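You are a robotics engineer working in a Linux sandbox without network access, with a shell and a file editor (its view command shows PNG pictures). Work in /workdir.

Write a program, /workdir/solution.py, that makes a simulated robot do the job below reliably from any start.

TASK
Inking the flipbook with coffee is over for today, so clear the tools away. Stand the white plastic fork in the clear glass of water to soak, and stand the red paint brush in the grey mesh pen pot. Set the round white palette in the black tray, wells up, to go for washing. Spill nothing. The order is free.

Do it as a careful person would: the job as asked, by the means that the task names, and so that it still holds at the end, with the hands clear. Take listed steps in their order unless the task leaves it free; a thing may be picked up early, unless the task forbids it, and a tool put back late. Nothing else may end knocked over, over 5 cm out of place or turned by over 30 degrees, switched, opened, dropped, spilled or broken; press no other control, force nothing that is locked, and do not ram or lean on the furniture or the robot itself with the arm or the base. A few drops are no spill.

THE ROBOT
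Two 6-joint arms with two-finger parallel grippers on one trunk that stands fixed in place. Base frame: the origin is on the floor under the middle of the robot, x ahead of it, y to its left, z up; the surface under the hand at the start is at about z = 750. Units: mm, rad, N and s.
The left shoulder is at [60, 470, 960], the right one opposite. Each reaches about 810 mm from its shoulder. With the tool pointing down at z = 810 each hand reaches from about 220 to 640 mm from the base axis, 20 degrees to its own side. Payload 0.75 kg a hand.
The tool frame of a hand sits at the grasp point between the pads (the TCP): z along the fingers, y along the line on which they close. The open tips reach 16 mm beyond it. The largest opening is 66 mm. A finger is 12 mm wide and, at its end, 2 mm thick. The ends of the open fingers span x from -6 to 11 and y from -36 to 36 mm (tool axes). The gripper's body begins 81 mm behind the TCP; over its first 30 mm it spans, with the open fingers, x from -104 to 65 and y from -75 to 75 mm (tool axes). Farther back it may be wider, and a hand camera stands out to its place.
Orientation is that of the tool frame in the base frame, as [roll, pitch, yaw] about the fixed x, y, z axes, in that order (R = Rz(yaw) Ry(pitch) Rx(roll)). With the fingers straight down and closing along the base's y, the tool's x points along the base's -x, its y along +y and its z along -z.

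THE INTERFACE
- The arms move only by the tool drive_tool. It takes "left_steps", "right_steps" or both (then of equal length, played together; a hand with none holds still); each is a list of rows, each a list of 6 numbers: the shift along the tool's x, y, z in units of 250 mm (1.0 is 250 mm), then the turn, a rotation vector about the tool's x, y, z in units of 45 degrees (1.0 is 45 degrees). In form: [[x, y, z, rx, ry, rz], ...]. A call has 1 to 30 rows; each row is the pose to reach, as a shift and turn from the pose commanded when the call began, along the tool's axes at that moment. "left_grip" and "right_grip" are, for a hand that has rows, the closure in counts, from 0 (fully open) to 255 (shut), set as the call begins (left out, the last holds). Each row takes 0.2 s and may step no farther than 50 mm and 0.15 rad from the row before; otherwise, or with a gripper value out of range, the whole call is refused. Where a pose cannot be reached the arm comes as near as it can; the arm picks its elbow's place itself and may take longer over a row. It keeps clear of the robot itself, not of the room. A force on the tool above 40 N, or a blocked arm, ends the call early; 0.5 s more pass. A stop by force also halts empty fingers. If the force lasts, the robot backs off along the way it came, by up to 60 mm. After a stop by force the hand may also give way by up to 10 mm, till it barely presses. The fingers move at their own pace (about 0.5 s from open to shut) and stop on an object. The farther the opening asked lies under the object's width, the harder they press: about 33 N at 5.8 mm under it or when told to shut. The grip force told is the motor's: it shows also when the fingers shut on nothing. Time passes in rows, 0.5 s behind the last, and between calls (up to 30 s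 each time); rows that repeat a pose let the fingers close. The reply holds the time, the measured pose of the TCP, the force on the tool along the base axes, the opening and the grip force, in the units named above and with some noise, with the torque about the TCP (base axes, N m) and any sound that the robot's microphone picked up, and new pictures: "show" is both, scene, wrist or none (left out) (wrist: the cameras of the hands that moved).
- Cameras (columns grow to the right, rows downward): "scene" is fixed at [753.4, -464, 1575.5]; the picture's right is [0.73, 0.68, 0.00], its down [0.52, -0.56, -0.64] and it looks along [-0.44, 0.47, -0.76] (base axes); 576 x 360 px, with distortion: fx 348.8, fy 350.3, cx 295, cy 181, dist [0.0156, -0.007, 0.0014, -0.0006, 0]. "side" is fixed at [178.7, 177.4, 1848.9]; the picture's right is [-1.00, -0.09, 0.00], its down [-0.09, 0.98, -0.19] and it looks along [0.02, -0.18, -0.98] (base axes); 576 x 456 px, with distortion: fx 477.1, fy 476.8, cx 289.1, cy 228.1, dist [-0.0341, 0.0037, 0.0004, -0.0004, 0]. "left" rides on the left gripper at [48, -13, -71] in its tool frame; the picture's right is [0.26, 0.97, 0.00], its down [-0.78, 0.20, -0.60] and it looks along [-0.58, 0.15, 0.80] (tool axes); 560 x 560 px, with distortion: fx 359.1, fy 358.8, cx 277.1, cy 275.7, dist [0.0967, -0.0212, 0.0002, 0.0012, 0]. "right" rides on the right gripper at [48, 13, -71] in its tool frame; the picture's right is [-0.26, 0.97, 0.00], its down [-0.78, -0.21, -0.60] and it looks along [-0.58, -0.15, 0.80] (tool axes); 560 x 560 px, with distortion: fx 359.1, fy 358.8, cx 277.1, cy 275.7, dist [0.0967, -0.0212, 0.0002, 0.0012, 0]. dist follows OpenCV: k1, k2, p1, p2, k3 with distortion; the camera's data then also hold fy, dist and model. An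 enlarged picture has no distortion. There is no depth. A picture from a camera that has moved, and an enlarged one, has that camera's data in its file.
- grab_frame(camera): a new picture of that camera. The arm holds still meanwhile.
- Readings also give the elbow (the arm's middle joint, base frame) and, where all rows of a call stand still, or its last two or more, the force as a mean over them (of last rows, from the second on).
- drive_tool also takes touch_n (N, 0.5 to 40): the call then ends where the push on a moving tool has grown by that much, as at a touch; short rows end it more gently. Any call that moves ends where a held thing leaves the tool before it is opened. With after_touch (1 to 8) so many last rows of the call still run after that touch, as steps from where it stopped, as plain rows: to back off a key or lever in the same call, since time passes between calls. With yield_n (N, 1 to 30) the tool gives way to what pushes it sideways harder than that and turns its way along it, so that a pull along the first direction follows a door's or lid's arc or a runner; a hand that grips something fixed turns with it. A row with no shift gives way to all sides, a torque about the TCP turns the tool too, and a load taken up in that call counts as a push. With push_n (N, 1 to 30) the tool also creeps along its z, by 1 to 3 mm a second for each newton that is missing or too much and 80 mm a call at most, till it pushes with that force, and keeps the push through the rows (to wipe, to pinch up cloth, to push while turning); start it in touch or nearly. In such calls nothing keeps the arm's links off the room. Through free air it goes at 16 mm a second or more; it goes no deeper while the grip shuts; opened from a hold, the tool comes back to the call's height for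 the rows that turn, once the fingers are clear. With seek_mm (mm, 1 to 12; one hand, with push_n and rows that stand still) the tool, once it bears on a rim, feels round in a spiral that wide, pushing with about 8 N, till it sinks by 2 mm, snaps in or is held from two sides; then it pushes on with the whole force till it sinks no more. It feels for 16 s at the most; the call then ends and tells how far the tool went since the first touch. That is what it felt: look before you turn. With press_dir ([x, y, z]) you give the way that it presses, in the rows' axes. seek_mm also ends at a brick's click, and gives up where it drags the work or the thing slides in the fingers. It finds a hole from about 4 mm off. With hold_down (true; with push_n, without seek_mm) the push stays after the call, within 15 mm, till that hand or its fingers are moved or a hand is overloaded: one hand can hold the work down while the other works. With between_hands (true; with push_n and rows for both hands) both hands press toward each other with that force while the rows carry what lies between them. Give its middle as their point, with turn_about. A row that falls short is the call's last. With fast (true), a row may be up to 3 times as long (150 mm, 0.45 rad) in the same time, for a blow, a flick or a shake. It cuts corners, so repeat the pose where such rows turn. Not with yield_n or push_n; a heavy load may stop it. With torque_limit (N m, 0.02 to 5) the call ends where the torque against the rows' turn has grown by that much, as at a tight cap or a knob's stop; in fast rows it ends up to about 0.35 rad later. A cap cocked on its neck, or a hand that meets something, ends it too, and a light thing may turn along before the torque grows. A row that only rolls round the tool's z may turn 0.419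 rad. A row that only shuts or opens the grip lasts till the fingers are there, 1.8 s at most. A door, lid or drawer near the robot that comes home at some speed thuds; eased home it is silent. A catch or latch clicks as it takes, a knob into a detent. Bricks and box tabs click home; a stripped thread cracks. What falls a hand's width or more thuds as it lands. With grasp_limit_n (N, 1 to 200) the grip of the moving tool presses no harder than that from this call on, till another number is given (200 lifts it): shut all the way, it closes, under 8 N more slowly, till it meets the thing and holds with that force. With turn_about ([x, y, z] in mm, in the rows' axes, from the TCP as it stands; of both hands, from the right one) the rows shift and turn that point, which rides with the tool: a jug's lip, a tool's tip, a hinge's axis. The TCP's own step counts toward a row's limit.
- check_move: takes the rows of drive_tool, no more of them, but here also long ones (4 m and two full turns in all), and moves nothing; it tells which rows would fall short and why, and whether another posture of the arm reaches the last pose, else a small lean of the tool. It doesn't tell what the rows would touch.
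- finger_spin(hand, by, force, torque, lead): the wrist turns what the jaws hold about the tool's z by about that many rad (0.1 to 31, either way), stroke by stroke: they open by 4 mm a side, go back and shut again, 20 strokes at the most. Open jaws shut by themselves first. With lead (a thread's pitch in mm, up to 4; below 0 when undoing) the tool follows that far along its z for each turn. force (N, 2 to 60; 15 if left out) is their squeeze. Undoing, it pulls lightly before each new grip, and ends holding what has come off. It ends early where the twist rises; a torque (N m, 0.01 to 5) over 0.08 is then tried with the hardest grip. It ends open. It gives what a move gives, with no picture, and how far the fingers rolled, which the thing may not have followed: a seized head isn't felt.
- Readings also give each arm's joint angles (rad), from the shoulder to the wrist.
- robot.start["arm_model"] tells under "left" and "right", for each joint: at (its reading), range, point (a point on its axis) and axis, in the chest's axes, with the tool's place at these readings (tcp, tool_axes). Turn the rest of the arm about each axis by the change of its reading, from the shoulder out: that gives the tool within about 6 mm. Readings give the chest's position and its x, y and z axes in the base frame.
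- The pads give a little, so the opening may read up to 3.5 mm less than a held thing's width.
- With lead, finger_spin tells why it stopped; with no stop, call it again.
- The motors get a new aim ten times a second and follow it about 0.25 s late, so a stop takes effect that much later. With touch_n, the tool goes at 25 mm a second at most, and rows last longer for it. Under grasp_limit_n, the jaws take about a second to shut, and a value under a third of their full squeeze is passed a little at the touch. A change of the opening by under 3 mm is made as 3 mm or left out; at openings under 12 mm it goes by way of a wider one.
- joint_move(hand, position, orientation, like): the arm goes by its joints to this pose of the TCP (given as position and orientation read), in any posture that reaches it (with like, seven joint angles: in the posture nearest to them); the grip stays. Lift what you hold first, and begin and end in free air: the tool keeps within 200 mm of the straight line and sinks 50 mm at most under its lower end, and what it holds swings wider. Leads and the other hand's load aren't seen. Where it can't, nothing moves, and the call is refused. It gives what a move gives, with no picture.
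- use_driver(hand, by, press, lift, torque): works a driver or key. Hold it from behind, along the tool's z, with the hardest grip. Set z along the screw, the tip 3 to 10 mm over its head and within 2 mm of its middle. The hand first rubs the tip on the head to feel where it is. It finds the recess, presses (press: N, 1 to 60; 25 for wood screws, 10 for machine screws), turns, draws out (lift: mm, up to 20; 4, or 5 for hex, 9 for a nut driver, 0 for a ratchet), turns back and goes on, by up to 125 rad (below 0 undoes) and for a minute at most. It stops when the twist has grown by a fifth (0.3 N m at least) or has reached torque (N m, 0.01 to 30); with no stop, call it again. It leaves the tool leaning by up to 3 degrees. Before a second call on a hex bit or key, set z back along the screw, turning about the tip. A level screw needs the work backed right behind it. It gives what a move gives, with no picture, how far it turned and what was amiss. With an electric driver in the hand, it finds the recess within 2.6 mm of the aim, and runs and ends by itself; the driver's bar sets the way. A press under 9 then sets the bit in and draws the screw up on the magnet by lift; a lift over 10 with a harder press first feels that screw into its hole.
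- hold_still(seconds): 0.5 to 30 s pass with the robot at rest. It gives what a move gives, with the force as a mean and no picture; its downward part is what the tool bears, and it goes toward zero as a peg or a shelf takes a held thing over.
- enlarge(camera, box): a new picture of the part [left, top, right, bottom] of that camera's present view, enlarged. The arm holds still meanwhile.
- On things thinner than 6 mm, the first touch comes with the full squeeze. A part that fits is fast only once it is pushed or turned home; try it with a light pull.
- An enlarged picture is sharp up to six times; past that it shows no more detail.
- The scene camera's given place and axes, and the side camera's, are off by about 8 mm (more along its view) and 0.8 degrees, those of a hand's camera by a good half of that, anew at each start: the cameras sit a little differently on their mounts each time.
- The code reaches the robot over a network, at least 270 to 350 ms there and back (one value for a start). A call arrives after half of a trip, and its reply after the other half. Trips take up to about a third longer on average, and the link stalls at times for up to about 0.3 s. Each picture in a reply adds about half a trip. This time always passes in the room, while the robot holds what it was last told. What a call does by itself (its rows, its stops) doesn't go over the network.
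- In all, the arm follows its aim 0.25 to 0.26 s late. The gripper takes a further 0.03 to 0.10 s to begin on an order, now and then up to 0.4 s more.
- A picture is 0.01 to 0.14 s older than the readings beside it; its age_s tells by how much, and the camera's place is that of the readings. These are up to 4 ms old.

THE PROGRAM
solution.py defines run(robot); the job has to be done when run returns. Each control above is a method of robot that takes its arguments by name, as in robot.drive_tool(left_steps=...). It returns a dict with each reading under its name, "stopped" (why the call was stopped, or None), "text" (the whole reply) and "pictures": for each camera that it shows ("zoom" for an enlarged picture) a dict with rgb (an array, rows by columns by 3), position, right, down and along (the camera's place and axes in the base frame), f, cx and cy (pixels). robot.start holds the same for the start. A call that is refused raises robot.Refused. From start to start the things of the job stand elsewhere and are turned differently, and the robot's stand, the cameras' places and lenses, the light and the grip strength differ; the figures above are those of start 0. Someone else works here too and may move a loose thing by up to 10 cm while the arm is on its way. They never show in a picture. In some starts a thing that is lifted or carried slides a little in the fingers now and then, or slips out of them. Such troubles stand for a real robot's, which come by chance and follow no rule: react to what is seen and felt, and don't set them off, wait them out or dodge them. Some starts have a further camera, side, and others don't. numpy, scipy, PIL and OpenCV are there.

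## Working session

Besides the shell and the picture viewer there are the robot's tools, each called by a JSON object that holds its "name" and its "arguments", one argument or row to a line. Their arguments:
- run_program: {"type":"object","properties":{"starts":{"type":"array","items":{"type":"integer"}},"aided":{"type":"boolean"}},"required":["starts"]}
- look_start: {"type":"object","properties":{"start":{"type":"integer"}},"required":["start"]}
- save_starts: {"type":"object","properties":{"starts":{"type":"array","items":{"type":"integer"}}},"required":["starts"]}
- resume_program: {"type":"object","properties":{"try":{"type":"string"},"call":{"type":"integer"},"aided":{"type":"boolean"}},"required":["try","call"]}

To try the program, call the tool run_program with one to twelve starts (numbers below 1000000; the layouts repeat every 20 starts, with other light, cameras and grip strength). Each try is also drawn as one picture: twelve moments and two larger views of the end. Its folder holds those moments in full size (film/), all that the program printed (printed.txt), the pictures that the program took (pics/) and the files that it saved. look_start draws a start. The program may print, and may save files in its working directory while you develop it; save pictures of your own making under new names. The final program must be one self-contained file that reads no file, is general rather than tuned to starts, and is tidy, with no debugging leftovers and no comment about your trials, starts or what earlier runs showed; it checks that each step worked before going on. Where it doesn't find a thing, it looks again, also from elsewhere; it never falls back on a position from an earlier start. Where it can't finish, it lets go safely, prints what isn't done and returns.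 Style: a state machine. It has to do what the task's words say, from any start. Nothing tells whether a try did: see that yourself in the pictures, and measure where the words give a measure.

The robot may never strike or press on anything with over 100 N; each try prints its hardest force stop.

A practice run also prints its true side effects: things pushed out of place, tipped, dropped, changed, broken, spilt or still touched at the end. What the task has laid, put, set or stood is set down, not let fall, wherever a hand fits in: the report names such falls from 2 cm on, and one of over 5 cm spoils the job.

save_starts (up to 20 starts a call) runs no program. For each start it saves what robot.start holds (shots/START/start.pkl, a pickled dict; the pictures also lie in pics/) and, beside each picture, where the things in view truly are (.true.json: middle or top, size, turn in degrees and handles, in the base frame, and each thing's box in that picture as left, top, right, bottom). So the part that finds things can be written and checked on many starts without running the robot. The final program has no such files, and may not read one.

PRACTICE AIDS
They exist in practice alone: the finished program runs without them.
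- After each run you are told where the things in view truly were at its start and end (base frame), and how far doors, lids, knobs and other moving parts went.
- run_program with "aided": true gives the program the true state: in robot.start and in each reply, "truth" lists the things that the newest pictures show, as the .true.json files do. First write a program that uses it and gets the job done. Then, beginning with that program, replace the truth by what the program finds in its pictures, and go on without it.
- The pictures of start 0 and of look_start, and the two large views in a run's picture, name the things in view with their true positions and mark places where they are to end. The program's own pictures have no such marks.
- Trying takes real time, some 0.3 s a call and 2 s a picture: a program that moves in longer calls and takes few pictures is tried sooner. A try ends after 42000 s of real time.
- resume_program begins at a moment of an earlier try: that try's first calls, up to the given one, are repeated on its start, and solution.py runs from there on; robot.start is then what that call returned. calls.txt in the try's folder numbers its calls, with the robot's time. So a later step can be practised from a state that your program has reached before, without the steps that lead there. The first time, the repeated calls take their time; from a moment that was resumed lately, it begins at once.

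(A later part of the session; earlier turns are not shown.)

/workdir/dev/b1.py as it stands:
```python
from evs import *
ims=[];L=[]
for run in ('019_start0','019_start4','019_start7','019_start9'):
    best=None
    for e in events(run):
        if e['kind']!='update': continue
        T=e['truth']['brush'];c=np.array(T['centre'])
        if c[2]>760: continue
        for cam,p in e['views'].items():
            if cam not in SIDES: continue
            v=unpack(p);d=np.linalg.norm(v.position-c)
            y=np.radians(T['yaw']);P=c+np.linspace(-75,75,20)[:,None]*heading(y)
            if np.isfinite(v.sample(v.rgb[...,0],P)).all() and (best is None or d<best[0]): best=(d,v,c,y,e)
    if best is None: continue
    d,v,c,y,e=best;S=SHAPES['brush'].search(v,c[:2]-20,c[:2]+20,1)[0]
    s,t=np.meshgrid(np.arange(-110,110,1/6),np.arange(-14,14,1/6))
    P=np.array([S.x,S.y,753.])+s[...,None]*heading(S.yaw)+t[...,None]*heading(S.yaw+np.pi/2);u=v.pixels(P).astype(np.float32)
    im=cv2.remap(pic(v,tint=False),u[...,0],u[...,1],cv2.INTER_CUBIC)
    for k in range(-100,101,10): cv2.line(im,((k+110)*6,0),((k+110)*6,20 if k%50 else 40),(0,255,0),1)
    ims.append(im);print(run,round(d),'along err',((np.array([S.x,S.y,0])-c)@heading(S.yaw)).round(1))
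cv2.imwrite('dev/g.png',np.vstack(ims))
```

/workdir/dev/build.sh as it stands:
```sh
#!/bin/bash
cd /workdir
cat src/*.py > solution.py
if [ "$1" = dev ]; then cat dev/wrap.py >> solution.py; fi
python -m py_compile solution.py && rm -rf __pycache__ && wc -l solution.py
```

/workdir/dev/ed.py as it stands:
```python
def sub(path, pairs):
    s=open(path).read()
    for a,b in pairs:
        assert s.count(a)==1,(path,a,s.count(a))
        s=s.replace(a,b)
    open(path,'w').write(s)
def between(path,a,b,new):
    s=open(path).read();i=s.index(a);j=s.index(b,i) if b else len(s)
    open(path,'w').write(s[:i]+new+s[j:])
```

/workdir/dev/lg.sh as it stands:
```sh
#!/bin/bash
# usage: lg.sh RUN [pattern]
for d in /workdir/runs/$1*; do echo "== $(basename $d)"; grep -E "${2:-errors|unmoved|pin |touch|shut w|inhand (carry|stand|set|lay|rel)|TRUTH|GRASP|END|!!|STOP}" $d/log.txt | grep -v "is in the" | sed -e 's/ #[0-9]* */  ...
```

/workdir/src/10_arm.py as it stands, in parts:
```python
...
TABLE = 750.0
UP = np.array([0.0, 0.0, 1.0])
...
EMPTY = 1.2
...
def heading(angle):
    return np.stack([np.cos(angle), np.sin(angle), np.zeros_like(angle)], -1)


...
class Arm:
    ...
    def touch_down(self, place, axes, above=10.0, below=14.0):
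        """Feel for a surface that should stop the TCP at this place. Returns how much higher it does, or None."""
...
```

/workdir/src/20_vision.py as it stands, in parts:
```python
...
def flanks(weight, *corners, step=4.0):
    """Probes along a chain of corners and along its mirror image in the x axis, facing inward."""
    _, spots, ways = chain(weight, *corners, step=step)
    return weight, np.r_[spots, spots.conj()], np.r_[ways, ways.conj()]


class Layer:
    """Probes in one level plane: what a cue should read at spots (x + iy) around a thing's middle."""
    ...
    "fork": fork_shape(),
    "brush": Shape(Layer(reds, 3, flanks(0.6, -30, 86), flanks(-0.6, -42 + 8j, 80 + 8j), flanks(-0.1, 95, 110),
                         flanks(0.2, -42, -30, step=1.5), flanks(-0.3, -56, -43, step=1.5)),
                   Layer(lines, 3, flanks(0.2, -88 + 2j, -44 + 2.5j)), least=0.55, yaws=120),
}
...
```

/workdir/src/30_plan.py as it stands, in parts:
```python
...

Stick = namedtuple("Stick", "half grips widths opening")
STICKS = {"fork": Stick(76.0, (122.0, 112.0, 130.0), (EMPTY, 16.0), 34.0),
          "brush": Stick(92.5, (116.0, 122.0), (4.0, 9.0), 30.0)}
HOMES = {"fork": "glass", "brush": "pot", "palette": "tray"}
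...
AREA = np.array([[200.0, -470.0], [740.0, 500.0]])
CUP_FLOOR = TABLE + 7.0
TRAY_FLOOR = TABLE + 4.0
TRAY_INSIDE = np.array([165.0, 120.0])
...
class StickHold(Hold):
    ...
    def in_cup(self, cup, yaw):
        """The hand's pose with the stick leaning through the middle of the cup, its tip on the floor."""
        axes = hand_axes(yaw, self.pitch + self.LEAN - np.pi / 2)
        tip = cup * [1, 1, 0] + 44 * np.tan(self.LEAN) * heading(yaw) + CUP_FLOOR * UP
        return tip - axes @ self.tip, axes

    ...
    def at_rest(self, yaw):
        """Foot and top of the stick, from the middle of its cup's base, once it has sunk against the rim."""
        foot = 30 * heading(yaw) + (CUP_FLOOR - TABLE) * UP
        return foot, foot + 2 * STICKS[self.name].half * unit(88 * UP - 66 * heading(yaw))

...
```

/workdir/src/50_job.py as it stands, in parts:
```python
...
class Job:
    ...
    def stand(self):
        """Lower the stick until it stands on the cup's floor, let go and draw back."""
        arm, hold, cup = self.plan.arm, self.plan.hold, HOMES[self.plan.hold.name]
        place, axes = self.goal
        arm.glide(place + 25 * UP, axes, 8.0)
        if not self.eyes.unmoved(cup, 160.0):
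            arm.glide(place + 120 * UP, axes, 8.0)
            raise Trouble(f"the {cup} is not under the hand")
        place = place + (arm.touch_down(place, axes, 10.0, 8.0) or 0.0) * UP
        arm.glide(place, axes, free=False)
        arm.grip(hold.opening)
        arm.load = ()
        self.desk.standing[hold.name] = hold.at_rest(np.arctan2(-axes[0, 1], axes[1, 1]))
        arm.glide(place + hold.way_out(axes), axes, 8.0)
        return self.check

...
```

```bash
cd /workdir; cat shots/0/pics/*scene*.true.json | head -c 3000
```

```text
{"time_s": 0.0, "things": [{"name": "stained plastic fork", "centre": [429.0, -185.0, 756.0], "size": [152.0, 22.0, 12.0], "yaw": -94.0, "tilt": 0, "foot_top_z": [750.0, 762.0], "box": [252, 240, 298, 281]}, {"name": "rinsing glass", "centre": [343.0, 46.0, 796.0], "size": [80.0, 78.0, 92.0], "yaw": -55.0, "tilt": 0, "foot_top_z": [750.0, 842.0], "box": [297, 160, 325, 201]}, {"name": "paint palette", "centre": [579.0, -25.0, 757.0], "size": [159.0, 159.0, 14.0], "yaw": 91.0, "tilt": 0, "foot_top_z": [750.0, 764.0], "box": [329, 228, 392, 284]}, {"name": "card tray", "top": [370.0, 260.0, 754.0], "size": [240.0, 330.0], "yaw": -90.0}, {"name": "paint brush", "centre": [481.0, -248.0, 754.0], "size": [185.0, 7.0, 7.0], "yaw": -81.0, "tilt": 0, "foot_top_z": [749.0, 758.0], "box": [247, 262, 293, 325]}, {"name": "pen pot", "centre": [231.0, -105.0, 799.0], "size": [80.0, 80.0, 98.0], "yaw": -78.0, "tilt": 0, "foot_top_z": [750.0, 848.0], "box": [229, 167, 261, 211]}, {"name": "card tray", "centre": [370.0, 260.0, 782.0], "size": [255.0, 345.0, 65.0], "yaw": -90.0, "tilt": 0, "foot_top_z": [750.0, 815.0], "box": [296, 102, 433, 209]}, {"name": "finished card", "centre": [606.0, 237.0, 750.0], "corners": [[655.0, 161.0, 750.0], [653.0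, 314.0, 750.0], [557.0, 313.0, 750.0], [558.0, 161.0, 750.0]], "top_z": 750.0, "own_corners": [[557.0, 313.0, 750.0], [558.0, 161.0, 750.0], [655.0, 161.0, 750.0], [653.0, 314.0, 750.0]], "lies_open": 1.0, "box": [393, 179, 449, 229]}, {"name": "small coffee jug", "centre": [560.0, -210.0, 790.0], "size": [92.0, 60.0, 80.0], "yaw": -65.0, "tilt": 0, "foot_top_z": [750.0, 830.0], "handles": [[578.0, -249.0, 801.0]], "box": [296, 270, 322, 314]}, {"name": "paper napkin", "centre": [470.0, -350.0, 750.0], "corners": [[547.0, -400.0, 751.0], [520.0, -273.0, 751.0], [393.0, -300.0, 750.0], [420.0, -427.0, 750.0]], "top_z": 751.0, "own_corners": [[393.0, -300.0, 750.0], [420.0, -427.0, 750.0], [547.0, -400.0, 751.0], [520.0, -273.0, 751.0]], "lies_open": 1.0, "box": [195, 283, 275, 364]}]}
```

```bash
cd /workdir && dev/lg.sh 019 "inhand .* brush|GRASP brush|touch|STAND|standing" 150 | head -90
```

```text
== 019_start0
 297.4 touch dz 2.5 xy [0.8 0.5] F [-13.4 -9.1 15. ]
 319.1 STAND w 11.6
 330.5 touch dz 5.0 xy [1.8 0.9] F [-3.4 -9.3 8.5]
 359.4 standing fork [354.5 54. 818.3] ([361.0, 51.0, 820.0], 51)
 411.5 GRASP brush right cost 3.3 pitch 20 twist 0  L122.0
 419.4 touch dz 2.0 xy [-0.1 0.2] F [-8.9 -4.2 15.3]
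 422.6 inhand shut brush [ -3.9 -13.7 -1.1] tilt 0 model 0 yaw -81.0 
 425.7 inhand carry_stick brush [ -3.4 -14.4 -1.8] tilt 0 model 0 yaw -82.0 
 438.1 inhand stand brush [ 3.3 -2.4 -9.2] tilt 66 model 65 yaw -20.0 
 438.1 STAND w 5.3
 450.2 touch dz 2.8 xy [-0.8 1. ] F [-4.2 -3.8 8.7]
 451.5 inhand release brush [ 4.3 -3.2 -7.7] tilt 61 model 65 yaw -20.0 
 461.7 standing brush [ 215.9 -102.5 838.7] ([220.0, -102.0, 830.0], 57)
 503.1 touch dz 5.5 xy [1.2 1.6] F [-13.3 -10.7 5.3]
 521.9 touch dz 2.5 xy [1.2 0. ] F [-12.6 -9.5 8.6]
 588.1 touch dz 1.7 xy [ 1.2 -1.1] F [-18.2 17.2 7.6]
 670.6 touch dz 1.2 xy [ 1.3 -2.1] F [-4.3 4.5 9.2]
 709.5 touch dz 0.2 xy [1.9 0.6] F [-10. 7.7 12.1]
 728.9 standing fork [361.9 61.4 821.1] ([361.0, 51.0, 820.0], 51)
 749.9 standing brush [218.3 -99.9 838.7] ([220.0, -102.0, 830.0], 57)
== 019_start4
 292.1 touch dz 0.6 xy [ 1.9 -0.2] F [-11.5 -11.5 16.4]
 380.0 touch dz 0.6 xy [0.3 0.3] F [ 0.1 -2.8 22.1]
 398.4 STAND w 10.8
 411.6 touch dz 0.2 xy [1.7 2. ] F [-0.8 -2.8 7. ]
 424.8 standing fork [334.8 -43.5 818.3] ([342.0, -38.0, 822.0], 130)
 458.6 GRASP brush right cost 2.4 pitch 28 twist 0  L122.0
 467.4 touch dz 0.1 xy [0.9 0.5] F [-5.2 -3.6 13.1]
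 470.5 inhand shut brush [ 4.1 -3.6 0.2] tilt 1 model 0 yaw -90.0 
 473.6 inhand carry_stick brush [ 3.8 -3.2 -0.1] tilt 1 model 0 yaw -90.0 
 490.1 inhand stand brush [ 7.3 2.9 -8.6] tilt 65 model 65 yaw -21.0 
 490.1 STAND w 5.5
 504.8 touch dz None xy [0.9 1.1] F [ 5.8 2.8 12.3]
 506.0 inhand release brush [12.4 0.3 -4.4] tilt 54 model 65 yaw -20.0 
 515.6 standing brush [ 246. -217.2 838.9] ([254.0, -216.0, 830.0], 55)
 548.2 touch dz 2.5 xy [1.5 1.8] F [-15.8 -12.8 7.5]
 601.2 touch dz 1.4 xy [0.1 1. ] F [-17.2 -15.3 9.3]
 623.0 touch dz -0.3 xy [1.3 1.2] F [-0.5 0.4 6.8]
 674.7 touch dz 3.0 xy [ 2. -1.7] F [ 3.9 -2.4 9.9]
 712.8 touch dz 4.4 xy [ 0.8 -0. ] F [ 5.3 -5.1 22. ]
 739.2 standing brush [ 245.1 -217.5 839.7] ([254.0, -216.0, 830.0], 55)
 745.1 standing fork [343.2 -39.2 824. ] ([342.0, -38.0, 822.0], 130)
== 019_start7
 273.8 GRASP brush right cost 1.7 pitch 20 twist 0  L122.0
 284.0 touch dz 0.4 xy [ 0.8 -0.4] F [-0.7 1.1 14.4]
 287.1 inhand shut brush [ 3.1 -7.8 -0.8] tilt 0 model 0 yaw -84.0 
 290.1 inhand carry_stick brush [ 3.9 -8. -0.8] tilt 0 model 0 yaw -84.0 
 303.8 inhand stand brush [ 6.9 -0.3 -8.5] tilt 65 model 65 yaw -9.0 
 303.8 STAND w 5.5
 318.2 touch dz None xy [0.7 1.2] F [2.9 2. 9.9]
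 319.5 inhand release brush [12.6 -0.4 -5.7] tilt 54 model 65 yaw -10.0 
 329.3 standing brush [ 248.9 -166.5 838.7] ([256.0, -166.0, 830.0], 55)
 359.5 touch dz 2.6 xy [1.3 0.5] F [-10.3 -11.6 7.5]
 378.7 touch dz 0.1 xy [0.6 2.3] F [-5.2 -4.7 8.9]
 444.7 touch dz 1.3 xy [ 1.5 -0.1] F [-16.6 16.3 9.2]
 534.5 touch dz 1.3 xy [ 1.5 -0.5] F [-16.2 14.7 9.8]
 569.5 touch dz 2.3 xy [-0.2 -1.5] F [-11.7 6.2 19.6]
 629.3 touch dz -0.9 xy [1.2 0.9] F [-12.9 -12.6 13.2]
 684.2 touch dz -0.6 xy [ 1.5 -0.1] F [-1.8 -5.2 11.2]
 706.0 STAND w 11.2
 720.2 touch dz 0.8 xy [2.5 0.8] F [ -3. -13.8 6.6]
 733.7 standing fork [308.3 -57.1 823.1] ([311.0, -55.0, 820.0], 51)
 740.1 standing brush [ 249.3 -164.2 833.7] ([256.0, -166.0, 830.0], 55)
== 019_start9
 308.3 touch dz 1.5 xy [ 1.6 -2.2] F [-1.9 1.6 8.7]
 343.3 touch dz 0.6 xy [ 0.4 -0.8] F [-11.6 9.3 14.9]
 394.9 touch dz 0.3 xy [ 0.4 -0.1] F [-12.6 13.7 11.1]
 412.4 STAND w 11.0
 425.1 touch dz 0.5 xy [ 2. -1.3] F [ 1.4 -3.8 8.4]
 437.8 standing fork [343.9 10.8 818.3] ([351.0, 10.0, 820.0], 51)
 472.2 GRASP brush right cost 2.9 pitch -4 twist 0  L122.0
 479.4 touch dz 1.6 xy [ 1.6 -0.5] F [-8.8 -7.1 17.7]
 482.4 inhand shut brush [ -7.7 -10.4 -1.1] tilt 0 model 0 yaw -127.0 
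 485.3 inhand carry_stick brush [ -7.8 -10.7 -0.8] tilt 0 model 0 yaw -127.0 
 503.5 inhand stand brush [ 2.4 -5.2 -12.5] tilt 66 model 65 yaw -38.0 
 503.5 STAND w 5.3
 517.2 touch dz -1.9 xy [0.2 1.5] F [-12. -6.6 17.9]
 518.4 inhand release brush [ 8.1 -9.4 -7.7] tilt 54 model 65 yaw -38.0 
 529.8 standing brush [ 239.8 -186.8 838.7] ([245.0, -190.0, 830.0], 55)
 549.2 standing fork [355.4 12.7 821.3] ([351.0, 10.0, 820.0], 51)
```

```bash
cd /workdir && cat > /tmp/e1.py <<'EOF'
import sys; sys.path.insert(0,'dev')
from ed import *
sub('src/20_vision.py',[('''Layer(reds, 3, flanks(0.6, -30, 86), flanks(-0.6, -42 + 8j, 80 + 8j), flanks(-0.1, 95, 110),
                         flanks(0.2, -42, -30, step=1.5), flanks(-0.3, -56, -43, step=1.5)),
                   Layer(lines, 3, flanks(0.2, -88 + 2j, -44 + 2.5j)), least''','''Layer(reds, 3, flanks(0.6, -38, 80), flanks(-0.6, -50 + 8j, 74 + 8j), flanks(-0.1, 95, 108),
                         flanks(0.2, -50.5, -38.5, step=1.5), flanks(-0.3, -64.5, -51.5, step=1.5)),
                   Layer(lines, 3, flanks(0.2, -88 + 2j, -52 + 2.5j)), least''')])
sub('src/30_plan.py',[('''"half grips widths opening")''','''"half grips widths opening floor")'''),
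('''(EMPTY, 16.0), 34.0)''','''(EMPTY, 16.0), 34.0, 8.0)'''),
('''Stick(92.5, (116.0, 122.0), (4.0, 9.0), 30.0)''','''Stick(92.5, (124.0, 130.0, 118.0), (4.0, 9.0), 30.0, 4.0)'''),
('''CUP_FLOOR = TABLE + 7.0\n''',''),
('''        tip = cup * [1, 1, 0] + 44 * np.tan(self.LEAN) * heading(yaw) + CUP_FLOOR * UP''','''        tip = cup + 44 * np.tan(self.LEAN) * heading(yaw) + STICKS[self.name].floor * UP'''),
('''(CUP_FLOOR - TABLE) * UP\n        return foot''','''STICKS[self.name].floor * UP\n        return foot''')])
sub('src/40_eyes.py',[('''(CUP_FLOOR - TABLE) * UP''','''STICKS[name].floor * UP''')])
sub('src/50_job.py',[('''arm.touch_down(place, axes, 10.0, 8.0)''','''arm.touch_down(place, axes, 13.0, 2.0)''')])
EOF
python /tmp/e1.py && grep -n CUP_FLOOR src/*.py dev/*.py | head; python dev/b1.py; python dev/pl1.py
```

```text
dev/sol_013.py:556:CUP_FLOOR = TABLE + 7.0
dev/sol_013.py:676:        tip = cup * [1, 1, 0] + 38 * np.tan(self.LEAN) * heading(yaw) + (CUP_FLOOR + 4) * UP
dev/sol_013.py:681:        foot = 30 * heading(yaw) + (CUP_FLOOR - TABLE) * UP
dev/sol_013.py:1004:        feet = (CUP_FLOOR - TABLE) * UP - low[:, None] * heading(lean + bend)
dev/sol_019.py:617:CUP_FLOOR = TABLE + 7.0
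dev/sol_019.py:737:        tip = cup * [1, 1, 0] + 44 * np.tan(self.LEAN) * heading(yaw) + CUP_FLOOR * UP
dev/sol_019.py:747:        foot = 30 * heading(yaw) + (CUP_FLOOR - TABLE) * UP
dev/sol_019.py:1094:        feet = (CUP_FLOOR - TABLE) * UP - low[:, None] * heading(lean + bend)
019_start0 243 along err -4.1
019_start4 250 along err 5.0
019_start7 242 along err 0.8
019_start9 241 along err -3.6
 0  | f 1.1 r p12 cl21 y86>-160 z998 | b 3.0 r p12 cl5 y-81>-30 z1001 L130 | pR 4.7 r p-28 cl39 y-110>-90 z804 to[494. -22.] | p 1.7 l p30 cl27 y-50>-120 z869 5.0s
 1  | p 2.9 r p37 cl34 y60>70 z869 | f 2.2 r p4 cl14 y-79>-50 z1003 L130 | b 2.4 r p28 cl10 y-0>-10 z1006 L130 0.5s
 2  | p 2.2 l p37 cl25 y-50>-70 z869 | b 1.2 r p20 cl48 y89>130 z1004 L130 | f 1.6 l p4 cl20 y-89>80 z996 0.5s
 3  | f 1.0 r p12 cl36 y84>-160 z998 | b 2.0 r p4 cl15 y-114>-50 z999 L130 | p 3.9 l p30 cl9 y-10>50 z912 0.6s
 4  | f 1.8 r p12 cl9 y90>180 z998 | b 2.2 r p28 cl14 y-90>-20 z1006 L130 | pR 5.3 r p-20 cl28 y180>-170 z805 to[522. -22.] | p 2.5 l p-28 cl13 y80>-40 z864 3.7s
 5  | p 1.1 l p22 cl26 y-80>-80 z869 | f 1.5 l p4 cl14 y-70>-140 z996 | b 2.2 r p4 cl28 y-63>-40 z999 L130 0.8s
 6  | p 2.3 l p37 cl21 y-60>-70 z869 | b 2.4 r p-4 cl33 y-102>-30 z997 L130 | f 3.3 r p28 cl34 y86>-70 z1010 L130 0.4s
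 7  | b 1.3 r p20 cl34 y-83>-10 z1004 L130 | f 3.1 r p36 cl12 y93>-160 z1012 L130 | pR 4.1 r p-28 cl48 y-110>-80 z804 to[494. -50.] | p 1.5 l p-28 cl35 y160>-140 z864 4.4s
 8  | p 2.1 l p30 cl24 y-70>-90 z869 | b 1.3 r p20 cl33 y172>150 z1004 L130 | f 1.5 l p4 cl26 y-79>30 z996 0.5s
 9  | p 2.1 l p30 cl18 y-60>-90 z869 | f 1.6 l p12 cl11 y-87>180 z998 | b 2.3 r p-4 cl18 y-127>-40 z997 L130 0.6s
10  | b 2.1 r p20 cl13 y-89>-40 z1004 L130 | fR 4.1 r p36 cl23 y79>100 z849 L115 to[ 438. -246.] | f 0.8 r p12 cl54 y-80>-70 z998 | pR 6.5 r p-28 cl48 y-120>20 z884 to[ 270. -106.] | p 0.7 l p0 cl27 y-170>-110 z926 6.8s
11  | p 2.0 l p30 cl30 y-60>-90 z869 | f 1.7 l p4 cl17 y-91>50 z1003 L130 | b 1.7 r p28 cl25 y8>110 z1006 L130 0.6s
12  | f 0.7 r p20 cl54 y86>170 z1000 | b 1.2 r p20 cl67 y-72>-20 z1004 L130 | pR 5.1 r p-28 cl70 y-110>-50 z804 to[466. -22.] | p 1.0 l p-12 cl24 y80>120 z866 3.9s
13  | b 1.8 r p4 cl30 y180>-30 z999 L130 | f 1.9 l p12 cl14 y-59>140 z998 | pR 5.2 r p37 cl35 y10>70 z809 to[438. -22.] | p 0.9 l p-12 cl25 y70>70 z866 3.8s
14  | f 1.4 r p12 cl15 y95>-40 z1005 L130 | pR 4.0 r p-28 cl43 y-110>-60 z804 to[438. -22.] | p 0.8 l p-12 cl30 y80>70 z866 | b 2.7 r p20 cl9 y-97>-10 z1004 L130 2.7s
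15  | p 1.6 l p30 cl42 y-70>-90 z869 | b 1.4 r p12 cl37 y-102>-30 z1001 L130 | f 1.4 l p4 cl17 y38>20 z996 0.7s
16  | p 1.9 l p37 cl39 y-60>-70 z869 | b 2.1 r p4 cl52 y-128>-80 z999 L130 | f 2.6 l p-4 cl19 y84>20 z994 0.6s
17  | p 1.5 r p-20 cl56 y-120>-80 z865 | f 1.0 r p20 cl22 y88>160 z1000 | b 1.4 r p20 cl30 y-91>-30 z1004 L130 0.7s
18  | p 1.0 l p22 cl38 y-60>-80 z869 | b 2.0 r p4 cl52 y174>-40 z999 L130 | fR 6.8 l p24 cl7 y-58>30 z889 L45 to[270. 174.] | f 0.9 l p12 cl24 y-150>180 z998 2.5s
19  | p 2.0 l p30 cl29 y-60>-90 z869 | b 1.6 r p12 cl19 y-91>-30 z1001 L130 | f 1.7 r p12 cl12 y87>-160 z1005 L130 0.8s
```

```bash
cd /workdir && dev/build.sh dev
```

```text
1562 solution.py
```

{"name": "run_program", "arguments": {
  "starts": [45,46,50,58,41,53],
  "aided": true
}}

```text
start 45: the program ran to its end; ended at 550 s after 201 calls; force stops 0; side effects: none; picture: runs/020_start45/film.png
truly, at the start (base frame, mm): stained plastic fork middle [480.0, 188.0, 756.0], turned 110.0 degrees; rinsing glass middle [341.0, 173.0, 796.0], turned -121.0 degrees; paint palette middle [624.0, 172.0, 757.0], turned 82.0 degrees; card tray top [420.0, 410.0, 754.0], turned -90.0 degrees; paint brush middle [491.0, -110.0, 754.0], turned -63.0 degrees; pen pot middle [259.0, -32.0, 799.0], turned 171.0 degrees; small coffee jug middle [610.0, -60.0, 790.0], turned -65.0 degrees; paper napkin middle [520.0, -200.0, 750.0], its own corners [[443.0, -150.0, 750.0], [470.0, -277.0, 750.0], [597.0, -250.0, 751.0], [570.0, -123.0, 751.0]], 100% lying open
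truly, at the end (base frame, mm): stained plastic fork middle [356.0, 183.0, 820.0], turned 41.0 degrees; rinsing glass middle [341.0, 173.0, 796.0], turned -120.0 degrees; paint palette middle [470.0, 412.0, 761.0], turned 82.0 degrees; card tray top [420.0, 410.0, 754.0], turned -90.0 degrees; paint brush middle [244.0, -21.0, 830.0], turned -40.0 degrees; pen pot middle [259.0, -32.0, 799.0], turned 171.0 degrees; card tray middle [420.0, 410.0, 783.0], turned -90.0 degrees; mug middle [570.0, -700.0, 957.0], turned 110.0 degrees; teaspoon middle [475.0, -810.0, 917.0], turned -82.0 degrees
truly, parts that move: desk fan vanes turns from 0 (shut) to 180 (open) degrees: 0 at the start, 0 to 0 on the way, 0 at the end; key lamp switch turns from -8 (shut) to 8 (open) degrees: 8 at the start, 8 to 8 on the way, 8 at the end; desk fan speed dial turns from 0 (shut) to 120 (open) degrees: 0 at the start, 0 to 0 on the way, 0 at the end; dial turns from 0 (shut) to 355 (open) degrees: 0 at the start, 0 to 0 on the way, 0 at the end; light pad power key slides from 0 (shut) to 2 (open) mm: -0 at the start, -0 to -0 on the way, -0 at the end
The fork is in the glass.
The brush is in the pot.
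The palette is in the tray.

start 46: the program ran to its end; ended at 884 s after 310 calls; force stops 1, the hardest at 55 N; side effects: none; picture: runs/020_start46/film.png
truly, at the start (base frame, mm): stained plastic fork middle [505.0, 40.0, 756.0], turned -86.0 degrees; rinsing glass middle [234.0, 107.0, 796.0], turned 107.0 degrees; paint palette middle [634.0, 79.0, 757.0], turned -82.0 degrees; card tray top [420.0, 310.0, 754.0], turned -90.0 degrees; paint brush middle [453.0, -104.0, 753.0], turned -102.0 degrees; pen pot middle [238.0, -35.0, 799.0], turned -170.0 degrees; card tray middle [420.0, 310.0, 782.0], turned -90.0 degrees; small coffee jug middle [610.0, -160.0, 790.0], turned -65.0 degrees
truly, at the end (base frame, mm): stained plastic fork middle [246.0, 120.0, 820.0], turned 43.0 degrees; rinsing glass middle [234.0, 107.0, 796.0], turned 107.0 degrees; paint palette middle [469.0, 307.0, 761.0], turned -93.0 degrees; card tray top [420.0, 310.0, 754.0], turned -90.0 degrees; paint brush middle [255.0, -43.0, 830.0], turned 158.0 degrees; pen pot middle [238.0, -35.0, 799.0], turned -170.0 degrees; card tray middle [420.0, 310.0, 783.0], turned -90.0 degrees; pencil middle [400.0, 662.0, 754.0], turned -90.0 degrees
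truly, parts that move: desk fan vanes turns from 0 (shut) to 180 (open) degrees: 0 at the start, 0 to 0 on the way, 0 at the end; key lamp switch turns from -8 (shut) to 8 (open) degrees: 8 at the start, 8 to 8 on the way, 8 at the end; dial turns from 0 (shut) to 355 (open) degrees: 0 at the start, 0 to 0 on the way, 0 at the end; desk fan speed dial turns from 0 (shut) to 120 (open) degrees: 0 at the start, 0 to 0 on the way, 0 at the end; light pad power key slides from 0 (shut) to 2 (open) mm: -0 at the start, -0 to -0 on the way, -0 at the end
In 'approach': the brush is not under the hand.
In 'grasp': the right arm stopped: stopped in row 1 (right hand): the force on the tool passed its limit at 55 N (the readings are from after the stop); the commanded pose is now the measured one.
The fork is in the glass.
The brush is in the pot.
The palette is in the tray.

start 50: the program ran to its end; ended at 611 s after 233 calls; force stops 0; side effects: none; picture: runs/020_start50/film.png
truly, at the start (base frame, mm): stained plastic fork middle [490.0, -34.0, 756.0], turned 79.0 degrees; rinsing glass middle [387.0, -30.0, 796.0], turned -53.0 degrees; paint palette middle [621.0, -91.0, 757.0], turned -92.0 degrees; card tray top [420.0, 210.0, 754.0], turned -90.0 degrees; paint brush middle [508.0, -282.0, 753.0], turned -89.0 degrees; pen pot middle [272.0, -264.0, 799.0], turned 141.0 degrees; card tray middle [420.0, 210.0, 782.0], turned -90.0 degrees; small coffee jug middle [610.0, -260.0, 790.0], turned -65.0 degrees; paper napkin middle [520.0, -400.0, 750.0], its own corners [[443.0, -350.0, 750.0], [470.0, -477.0, 750.0], [597.0, -450.0, 751.0], [570.0, -323.0, 751.0]], 100% lying open; finished card middle [656.0, 187.0, 750.0], its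 own corners [[607.0, 263.0, 750.0], [608.0, 111.0, 750.0], [705.0, 111.0, 750.0], [703.0, 264.0, 750.0]], 100% lying open
truly, at the end (base frame, mm): stained plastic fork middle [403.0, -38.0, 820.0], turned -28.0 degrees; rinsing glass middle [387.0, -30.0, 796.0], turned -53.0 degrees; paint palette middle [446.0, 209.0, 761.0], turned 79.0 degrees; card tray top [420.0, 210.0, 754.0], turned -90.0 degrees; paint brush middle [263.0, -258.0, 830.0], turned -39.0 degrees; pen pot middle [279.0, -269.0, 799.0], turned 141.0 degrees; pencil middle [400.0, 562.0, 754.0], turned -90.0 degrees; paper napkin middle [520.0, -400.0, 750.0], its own corners [[443.0, -350.0, 750.0], [470.0, -477.0, 750.0], [597.0, -450.0, 751.0], [570.0, -323.0, 751.0]], 100% lying open; card tray middle [420.0, 210.0, 783.0], turned -90.0 degrees; eraser middle [520.0, 640.0, 755.0], turned -20.0 degrees
truly, parts that move: desk fan vanes turns from 0 (shut) to 180 (open) degrees: 0 at the start, 0 to 0 on the way, 0 at the end; key lamp switch turns from -8 (shut) to 8 (open) degrees: 8 at the start, 8 to 8 on the way, 8 at the end; dial turns from 0 (shut) to 355 (open) degrees: 0 at the start, 0 to 0 on the way, 0 at the end; desk fan speed dial turns from 0 (shut) to 120 (open) degrees: 0 at the start, 0 to 0 on the way, 0 at the end; light pad power key slides from 0 (shut) to 2 (open) mm: -0 at the start, -0 to -0 on the way, -0 at the end
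The fork is in the glass.
The brush is in the pot.
The palette is in the tray.

start 58: the program ran to its end; ended at 676 s after 254 calls; force stops 0; side effects: none; picture: runs/020_start58/film.png
truly, at the start (base frame, mm): stained plastic fork middle [495.0, 27.0, 756.0], turned -58.0 degrees; rinsing glass middle [390.0, 72.0, 796.0], turned -92.0 degrees; paint palette middle [640.0, 196.0, 757.0], turned -90.0 degrees; card tray top [420.0, 410.0, 754.0], turned -90.0 degrees; paint brush middle [431.0, -93.0, 753.0], turned 174.0 degrees; pen pot middle [279.0, -82.0, 799.0], turned 170.0 degrees; card tray middle [420.0, 410.0, 782.0], turned -90.0 degrees; small coffee jug middle [610.0, -60.0, 790.0], turned -65.0 degrees; paper napkin middle [520.0, -200.0, 750.0], its own corners [[443.0, -150.0, 750.0], [470.0, -277.0, 750.0], [597.0, -250.0, 751.0], [570.0, -123.0, 751.0]], 100% lying open; finished card middle [656.0, 387.0, 750.0], its own corners [[607.0, 463.0, 750.0], [608.0, 311.0, 750.0], [705.0, 312.0, 750.0], [703.0, 464.0, 750.0]], 100% lying open
truly, at the end (base frame, mm): stained plastic fork middle [408.0, 78.0, 821.0], turned 8.0 degrees; rinsing glass middle [390.0, 72.0, 796.0], turned -92.0 degrees; paint palette middle [471.0, 408.0, 761.0], turned -113.0 degrees; card tray top [420.0, 410.0, 754.0], turned -90.0 degrees; paint brush middle [268.0, -71.0, 830.0], turned -41.0 degrees; pen pot middle [281.0, -84.0, 799.0], turned 170.0 degrees; card tray middle [420.0, 410.0, 783.0], turned -90.0 degrees; mug middle [570.0, -700.0, 957.0], turned 110.0 degrees
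truly, parts that move: desk fan vanes turns from 0 (shut) to 180 (open) degrees: 0 at the start, 0 to 0 on the way, 0 at the end; desk fan speed dial turns from 0 (shut) to 120 (open) degrees: 0 at the start, 0 to 0 on the way, 0 at the end; key lamp switch turns from -8 (shut) to 8 (open) degrees: 8 at the start, 8 to 8 on the way, 8 at the end; dial turns from 0 (shut) to 355 (open) degrees: 0 at the start, 0 to 0 on the way, 0 at the end; light pad power key slides from 0 (shut) to 2 (open) mm: -0 at the start, -0 to -0 on the way, -0 at the end
In 'grasp': the fork is not held well.
The fork is in the glass.
The brush is in the pot.
The palette is in the tray.

start 41: the program ran to its end; ended at 718 s after 272 calls; force stops 0; side effects: none; picture: runs/020_start41/film.png
truly, at the start (base frame, mm): stained plastic fork middle [445.0, -107.0, 756.0], turned 101.0 degrees; rinsing glass middle [339.0, -135.0, 796.0], turned -80.0 degrees; paint palette middle [590.0, -55.0, 757.0], turned -90.0 degrees; card tray top [370.0, 160.0, 754.0], turned -90.0 degrees; paint brush middle [598.0, -201.0, 753.0], turned 0.0 degrees; pen pot middle [259.0, -245.0, 799.0], turned -77.0 degrees; card tray middle [370.0, 160.0, 782.0], turned -90.0 degrees; small coffee jug middle [560.0, -310.0, 790.0], turned -65.0 degrees; finished card middle [606.0, 137.0, 750.0], its own corners [[557.0, 213.0, 750.0], [558.0, 61.0, 750.0], [655.0, 61.0, 750.0], [653.0, 214.0, 750.0]], 100% lying open; paper napkin middle [470.0, -450.0, 750.0], its own corners [[393.0, -400.0, 750.0], [420.0, -527.0, 750.0], [547.0, -500.0, 751.0], [520.0, -373.0, 751.0]], 100% lying open; light pad power key middle [603.0, 317.0, 759.0], slid to -0.0 (shut 0.0, open 2.0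)
truly, at the end (base frame, mm): stained plastic fork middle [332.0, -121.0, 822.0], turned 120.0 degrees; rinsing glass middle [339.0, -135.0, 796.0], turned -80.0 degrees; paint palette middle [347.0, 146.0, 761.0], turned -63.0 degrees; card tray top [370.0, 160.0, 754.0], turned -90.0 degrees; paint brush middle [247.0, -239.0, 830.0], turned -13.0 degrees; pen pot middle [265.0, -246.0, 799.0], turned -77.0 degrees; pencil middle [350.0, 512.0, 754.0], turned -90.0 degrees; paper napkin middle [470.0, -450.0, 750.0], its own corners [[393.0, -400.0, 750.0], [420.0, -527.0, 750.0], [547.0, -500.0, 751.0], [520.0, -373.0, 751.0]], 100% lying open; eraser middle [470.0, 590.0, 755.0], turned -20.0 degrees; half-inked card middle [520.0, 400.0, 759.0], its own corners [[472.0, 476.0, 759.0], [472.0, 324.0, 759.0], [568.0, 324.0, 759.0], [568.0, 476.0, 759.0]], 100% lying open; light pad middle [525.0, 420.0, 754.0], turned -90.0 degrees
truly, parts that move: light pad power key slides from 0 (shut) to 2 (open) mm: -0 at the start, -0 to -0 on the way, -0 at the end; key lamp switch turns from -8 (shut) to 8 (open) degrees: 8 at the start, 8 to 8 on the way, 8 at the end; desk fan vanes turns from 0 (shut) to 180 (open) degrees: 0 at the start, 0 to 0 on the way, 0 at the end; dial turns from 0 (shut) to 355 (open) degrees: 0 at the start, 0 to 0 on the way, 0 at the end; desk fan speed dial turns from 0 (shut) to 120 (open) degrees: 0 at the start, 0 to 0 on the way, 0 at the end
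In 'grasp': the right arm stopped: stopped in row 7 (right hand): the held thing left the tool; the commanded pose is now the measured one.
In 'stand': the right arm stopped: stopped in row 13 (right hand): the held thing left the tool; the commanded pose is now the measured one.
In 'approach': the brush is not under the hand.
The fork is in the glass.
The brush is in the pot.
The palette is in the tray.

start 53: the program ran to its end; ended at 774 s after 269 calls; force stops 0; side effects: none; picture: runs/020_start53/film.png
truly, at the start (base frame, mm): stained plastic fork middle [431.0, -28.0, 756.0], turned 121.0 degrees; rinsing glass middle [302.0, -68.0, 796.0], turned 163.0 degrees; paint palette middle [597.0, -33.0, 757.0], turned -92.0 degrees; card tray top [370.0, 210.0, 754.0], turned -90.0 degrees; paint brush middle [389.0, -246.0, 753.0], turned 180.0 degrees; pen pot middle [225.0, -198.0, 799.0], turned -16.0 degrees; card tray middle [370.0, 210.0, 782.0], turned -90.0 degrees; small coffee jug middle [560.0, -260.0, 790.0], turned -65.0 degrees; finished card middle [606.0, 187.0, 750.0], its own corners [[557.0, 263.0, 750.0], [558.0, 111.0, 750.0], [655.0, 111.0, 750.0], [653.0, 264.0, 750.0]], 100% lying open; paper napkin middle [470.0, -400.0, 750.0], its own corners [[393.0, -350.0, 750.0], [420.0, -477.0, 750.0], [547.0, -450.0, 751.0], [520.0, -323.0, 751.0]], 100% lying open
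truly, at the end (base frame, mm): stained plastic fork middle [319.0, -74.0, 820.0], turned -19.0 degrees; rinsing glass middle [302.0, -68.0, 796.0], turned 163.0 degrees; paint palette middle [418.0, 216.0, 761.0], turned -29.0 degrees; card tray top [370.0, 210.0, 754.0], turned -90.0 degrees; paint brush middle [214.0, -193.0, 831.0], turned -28.0 degrees; pen pot middle [231.0, -200.0, 799.0], turned -15.0 degrees; pencil middle [350.0, 562.0, 754.0], turned -90.0 degrees; paper napkin middle [470.0, -400.0, 750.0], its own corners [[393.0, -350.0, 750.0], [420.0, -477.0, 750.0], [547.0, -450.0, 751.0], [520.0, -323.0, 751.0]], 100% lying open; half-inked card middle [520.0, 450.0, 759.0], its own corners [[472.0, 526.0, 759.0], [472.0, 374.0, 759.0], [568.0, 374.0, 759.0], [568.0, 526.0, 759.0]], 100% lying open; eraser middle [470.0, 640.0, 755.0], turned -20.0 degrees; light pad middle [525.0, 470.0, 754.0], turned -90.0 degrees; card tray middle [370.0, 210.0, 783.0], turned -90.0 degrees; wrapped pack of cards middle [560.0, -540.0, 762.0], turned -10.0 degrees
truly, parts that move: light pad power key slides from 0 (shut) to 2 (open) mm: -0 at the start, -0 to -0 on the way, -0 at the end; desk fan vanes turns from 0 (shut) to 180 (open) degrees: 0 at the start, 0 to 0 on the way, 0 at the end; key lamp switch turns from -8 (shut) to 8 (open) degrees: 8 at the start, 8 to 8 on the way, 8 at the end; dial turns from 0 (shut) to 355 (open) degrees: 0 at the start, 0 to 0 on the way, 0 at the end; shutter button slides from 0 (shut) to 3 (open) mm: -0 at the start, -0 to -0 on the way, -0 at the end; desk fan speed dial turns from 0 (shut) to 120 (open) degrees: 0 at the start, 0 to 0 on the way, 0 at the end
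In 'approach': the fork is not under the hand.
In 'set_down': the right arm stopped: stopped in row 1 (right hand): the held thing left the tool; the commanded pose is now the measured one.
The fork is in the glass.
The brush is in the pot.
The palette is in the tray.
```

```bash
cd /workdir; awk '$1>330' runs/020_start46/log.txt | sed -e 's/  */ /g' -e 's/array//g' | cut -c1-190 | head -120
```

```text
 331.8 #85 pin True [ 3. -2.] pal(0,-12)
 338.2 #90 pin True [-4. 3.] pal(-4,-9)
 338.2 #90 GRASP palette left cost 2.3 pitch 37 twist 300 relay False L
 346.8 #96 touch dz 1.3 xy [ 0.9 -1.1] F [-19.1 13.7 8.9]
 349.9 #98 shut w 41.5
 349.9 #99 inhand shut palette true-model [2.9 7.1 2.5] tilt 0 yaw -83.0 age 0
 352.9 #101 inhand carry_palette palette true-model [3.5 6.7 2.6] tilt 1 yaw -83.0 age 0
 352.9 #101 CARRY_PALETTE w 41.5
 369.5 #113 unmoved tray True tra(-2,-7) [('scene', ([1., 0.])), ('side', ([0., 2.]))]
 369.5 #114 inhand set_down palette true-model [-0.6 5.4 0.7] tilt 1 yaw -93.0 age 0
 369.5 #114 SET_DOWN w 41.5
 386.6 #121 touch dz -1.3 xy [ 4.1 -2.2] F [-13.9 3.2 18.2]
 391.9 #124 CHECK 
 399.9 #127 see le pal(-1,-7)* unsure cpu 2.6
 399.9 #127 APPROACH brush right cost 2.3 pitch 4 twist 0 relay False L130.0
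 422.1 #132 see ri bru(-6,-8/0)* unsure cpu 2.9
 431.4 #135 pin True [ 1.4 -0.3] bru(-5,-8/0)
 435.4 #137 TRUTH brush [453.0, -104.0, 753.0] @433 -> [421.0, -29.0, 753.0] yaw -95.0 tilt 1
 435.4 #138 pin False [0. 0.] bru(27,-83/-7)
 435.4 #138 !! In 'approach': the brush is not under the hand.
 435.4 #138 RECOVER 
 440.0 #140 SEARCH brush
 447.9 #143 see ri jug(-12,5)* bru(-6,-50/178) unsure bru cpu 2.1
 447.9 #143 SEARCH brush
 447.9 #143 SURVEY 
 460.1 #153 see sc+si bru(-6,-8/1) unsure bru cpu 2.4
 477.4 #156 see le bru(-3,-8/0)* unsure cpu 2.4
 477.4 #156 APPROACH brush left cost 1.3 pitch 20 twist 0 relay False L130.0
 495.2 #160 see le bru(-3,-8/0)* unsure cpu 2.2
 507.6 #164 pin True [-2.7 0.2] bru(-6,-8/1)
 513.8 #169 pin True [ 3.1 -0.3] bru(-3,-8/-1)
 513.8 #169 GRASP brush left cost 1.3 pitch 20 twist 0 relay False L130.0
 521.3 #174 touch dz -0.0 xy [0.7 0.3] F [-10.9 11.9 11.7]
 524.4 #176 shut w 5.5
 524.4 #177 inhand shut brush true-model [ 3.6 7.8 -0.5] tilt 1 model 0 yaw -96.0 age 0
 527.4 #179 inhand carry_stick brush true-model [4.2 7.5 0.8] tilt 2 model 1 yaw -96.0 age 0
 527.4 #179 CARRY_STICK w 5.5
 543.5 #186 unmoved pot True pot(-2,-7) [('scene', ([1., 0.])), ('side', ([0., 1.]))]
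 543.5 #187 inhand stand brush true-model [4.3 5.8 0.5] tilt 66 model 65 yaw 160.0 age 0
 543.5 #187 STAND w 5.5
 548.6 #190 unmoved pot True pot(-2,-7) [('scene', ([ 1., -1.]))]
 556.5 #195 touch dz None xy [0.8 0.5] F [-0.4 3.2 6.7]
 557.8 #197 inhand release brush true-model [4.5 6. 0.6] tilt 65 model 65 yaw 161.0 age 0
 562.6 #199 CHECK 
 583.2 #204 see ri pot(-5,-6)* gla(-3,-3)* for(-1,-8/0)* unsure cpu 1.7
 583.2 #204 standing brush [257.8 -50.9 834.3] ([255.0, -43.0, 830.0], 57)
 583.2 #204 APPROACH fork right cost 3.0 pitch 28 twist -8 relay False L130.0
 592.5 #207 see ri jug(-12,-1)* for(-4,-8/-1)* unsure cpu 1.7
 606.7 #211 pin True [1.7 0.1] for(-2,-8/-1)
 611.7 #215 pin True [-0.6 -0. ] for(-3,-8/-1)
 611.7 #215 GRASP fork right cost 3.0 pitch 28 twist -8 relay False L130.0
 620.6 #221 touch dz 1.1 xy [1.7 0.3] F [13.8 7.7 10.9]
 623.4 #223 STOP stopped in row 1 (right hand): the force on the tool passed its limit at 55 N (the readings are from after the stop); the commanded pose is now the measured one None [517.2,
 623.4 #223 !! In 'grasp': the right arm stopped: stopped in row 1 (right hand): the force on the tool passed its limit at 55 N (the readings are from after the stop); the commanded pose is 
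 623.4 #223 RECOVER 
 627.3 #225 SEARCH fork
 651.9 #231 see le unsure for cpu 2.8
 651.9 #231 SEARCH fork
 651.9 #231 SURVEY 
 666.2 #241 see sc+si unsure for cpu 3.5
 687.6 #245 see ri unsure for cpu 2.9
 710.6 #250 see le gla(-3,-6)* for(-2,-8/-1)* unsure cpu 2.5
 710.6 #250 standing fork None ([510.0, 43.0, 756.0], 0)
 722.9 #253 see le gla(-3,-6)* unsure cpu 3.5
 722.9 #253 standing fork None ([510.0, 43.0, 756.0], 0)
 740.1 #256 see le gla(-3,-6)* unsure cpu 4.9
 740.1 #256 standing fork None ([510.0, 43.0, 756.0], 0)
 740.1 #256 SEARCH fork
 761.4 #260 see ri jug(-13,2)* for(-4,-10/-1)* unsure cpu 2.5
 761.4 #260 APPROACH fork right cost 1.9 pitch 28 twist 0 relay False L130.0
 768.1 #262 see ri jug(-12,0)* for(-4,-10/-1)* unsure cpu 2.5
 783.2 #266 pin True [-0.3 0. ] for(-4,-10/-1)
 787.6 #269 pin True [ 0.3 -0. ] for(-4,-10/-1)
 787.6 #269 GRASP fork right cost 1.9 pitch 28 twist 0 relay False L130.0
 798.0 #276 touch dz 1.2 xy [2.9 0.8] F [15.1 8. 10.4]
 801.1 #278 shut w 11.9
 801.1 #279 inhand shut fork true-model [3.1 9.8 1. ] tilt 0 model 0 yaw -92.0 age 0
 804.1 #281 inhand carry_stick fork true-model [ 2.1 10. 0.7] tilt 1 model 0 yaw -93.0 age 0
 804.1 #281 CARRY_STICK w 11.9
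 817.6 #287 unmoved glass True gla(-3,-6) [('side', ([0., 1.]))]
 817.6 #288 inhand stand fork true-model [-0.3 3. -2.9] tilt 65 model 65 yaw 43.0 age 0
 817.6 #288 STAND w 11.9
 822.7 #291 unmoved glass True gla(-3,-6) [('scene', ([2., 0.]))]
 829.4 #295 touch dz 5.3 xy [1.5 0.9] F [1.4 0.3 7.4]
 830.7 #297 inhand release fork true-model [-0.6 2.9 -1.9] tilt 64 model 65 yaw 42.0 age 0
 835.6 #299 CHECK 
 856.0 #304 see le gla(-3,-6)* unsure cpu 1.3
 856.0 #304 standing fork [245.5 117.3 822.1] ([246.0, 120.0, 820.0], 51)
 856.0 #304 REVIEW 
 863.2 #306 see le pal(0,-8)* unsure cpu 1.2
 863.2 #306 REVIEW 
 871.4 #308 see le pot(-5,-5)* unsure cpu 1.3
 871.4 #308 standing brush [253.5 -49.1 836.2] ([255.0, -43.0, 830.0], 57)
 871.4 #308 FINISH 
 884.3 #310 !! The fork is in the glass.
 884.3 #310 !! The brush is in the pot.
 884.3 #310 !! The palette is in the tray.
 884.3 #310 END pics 105 cpu 118
```

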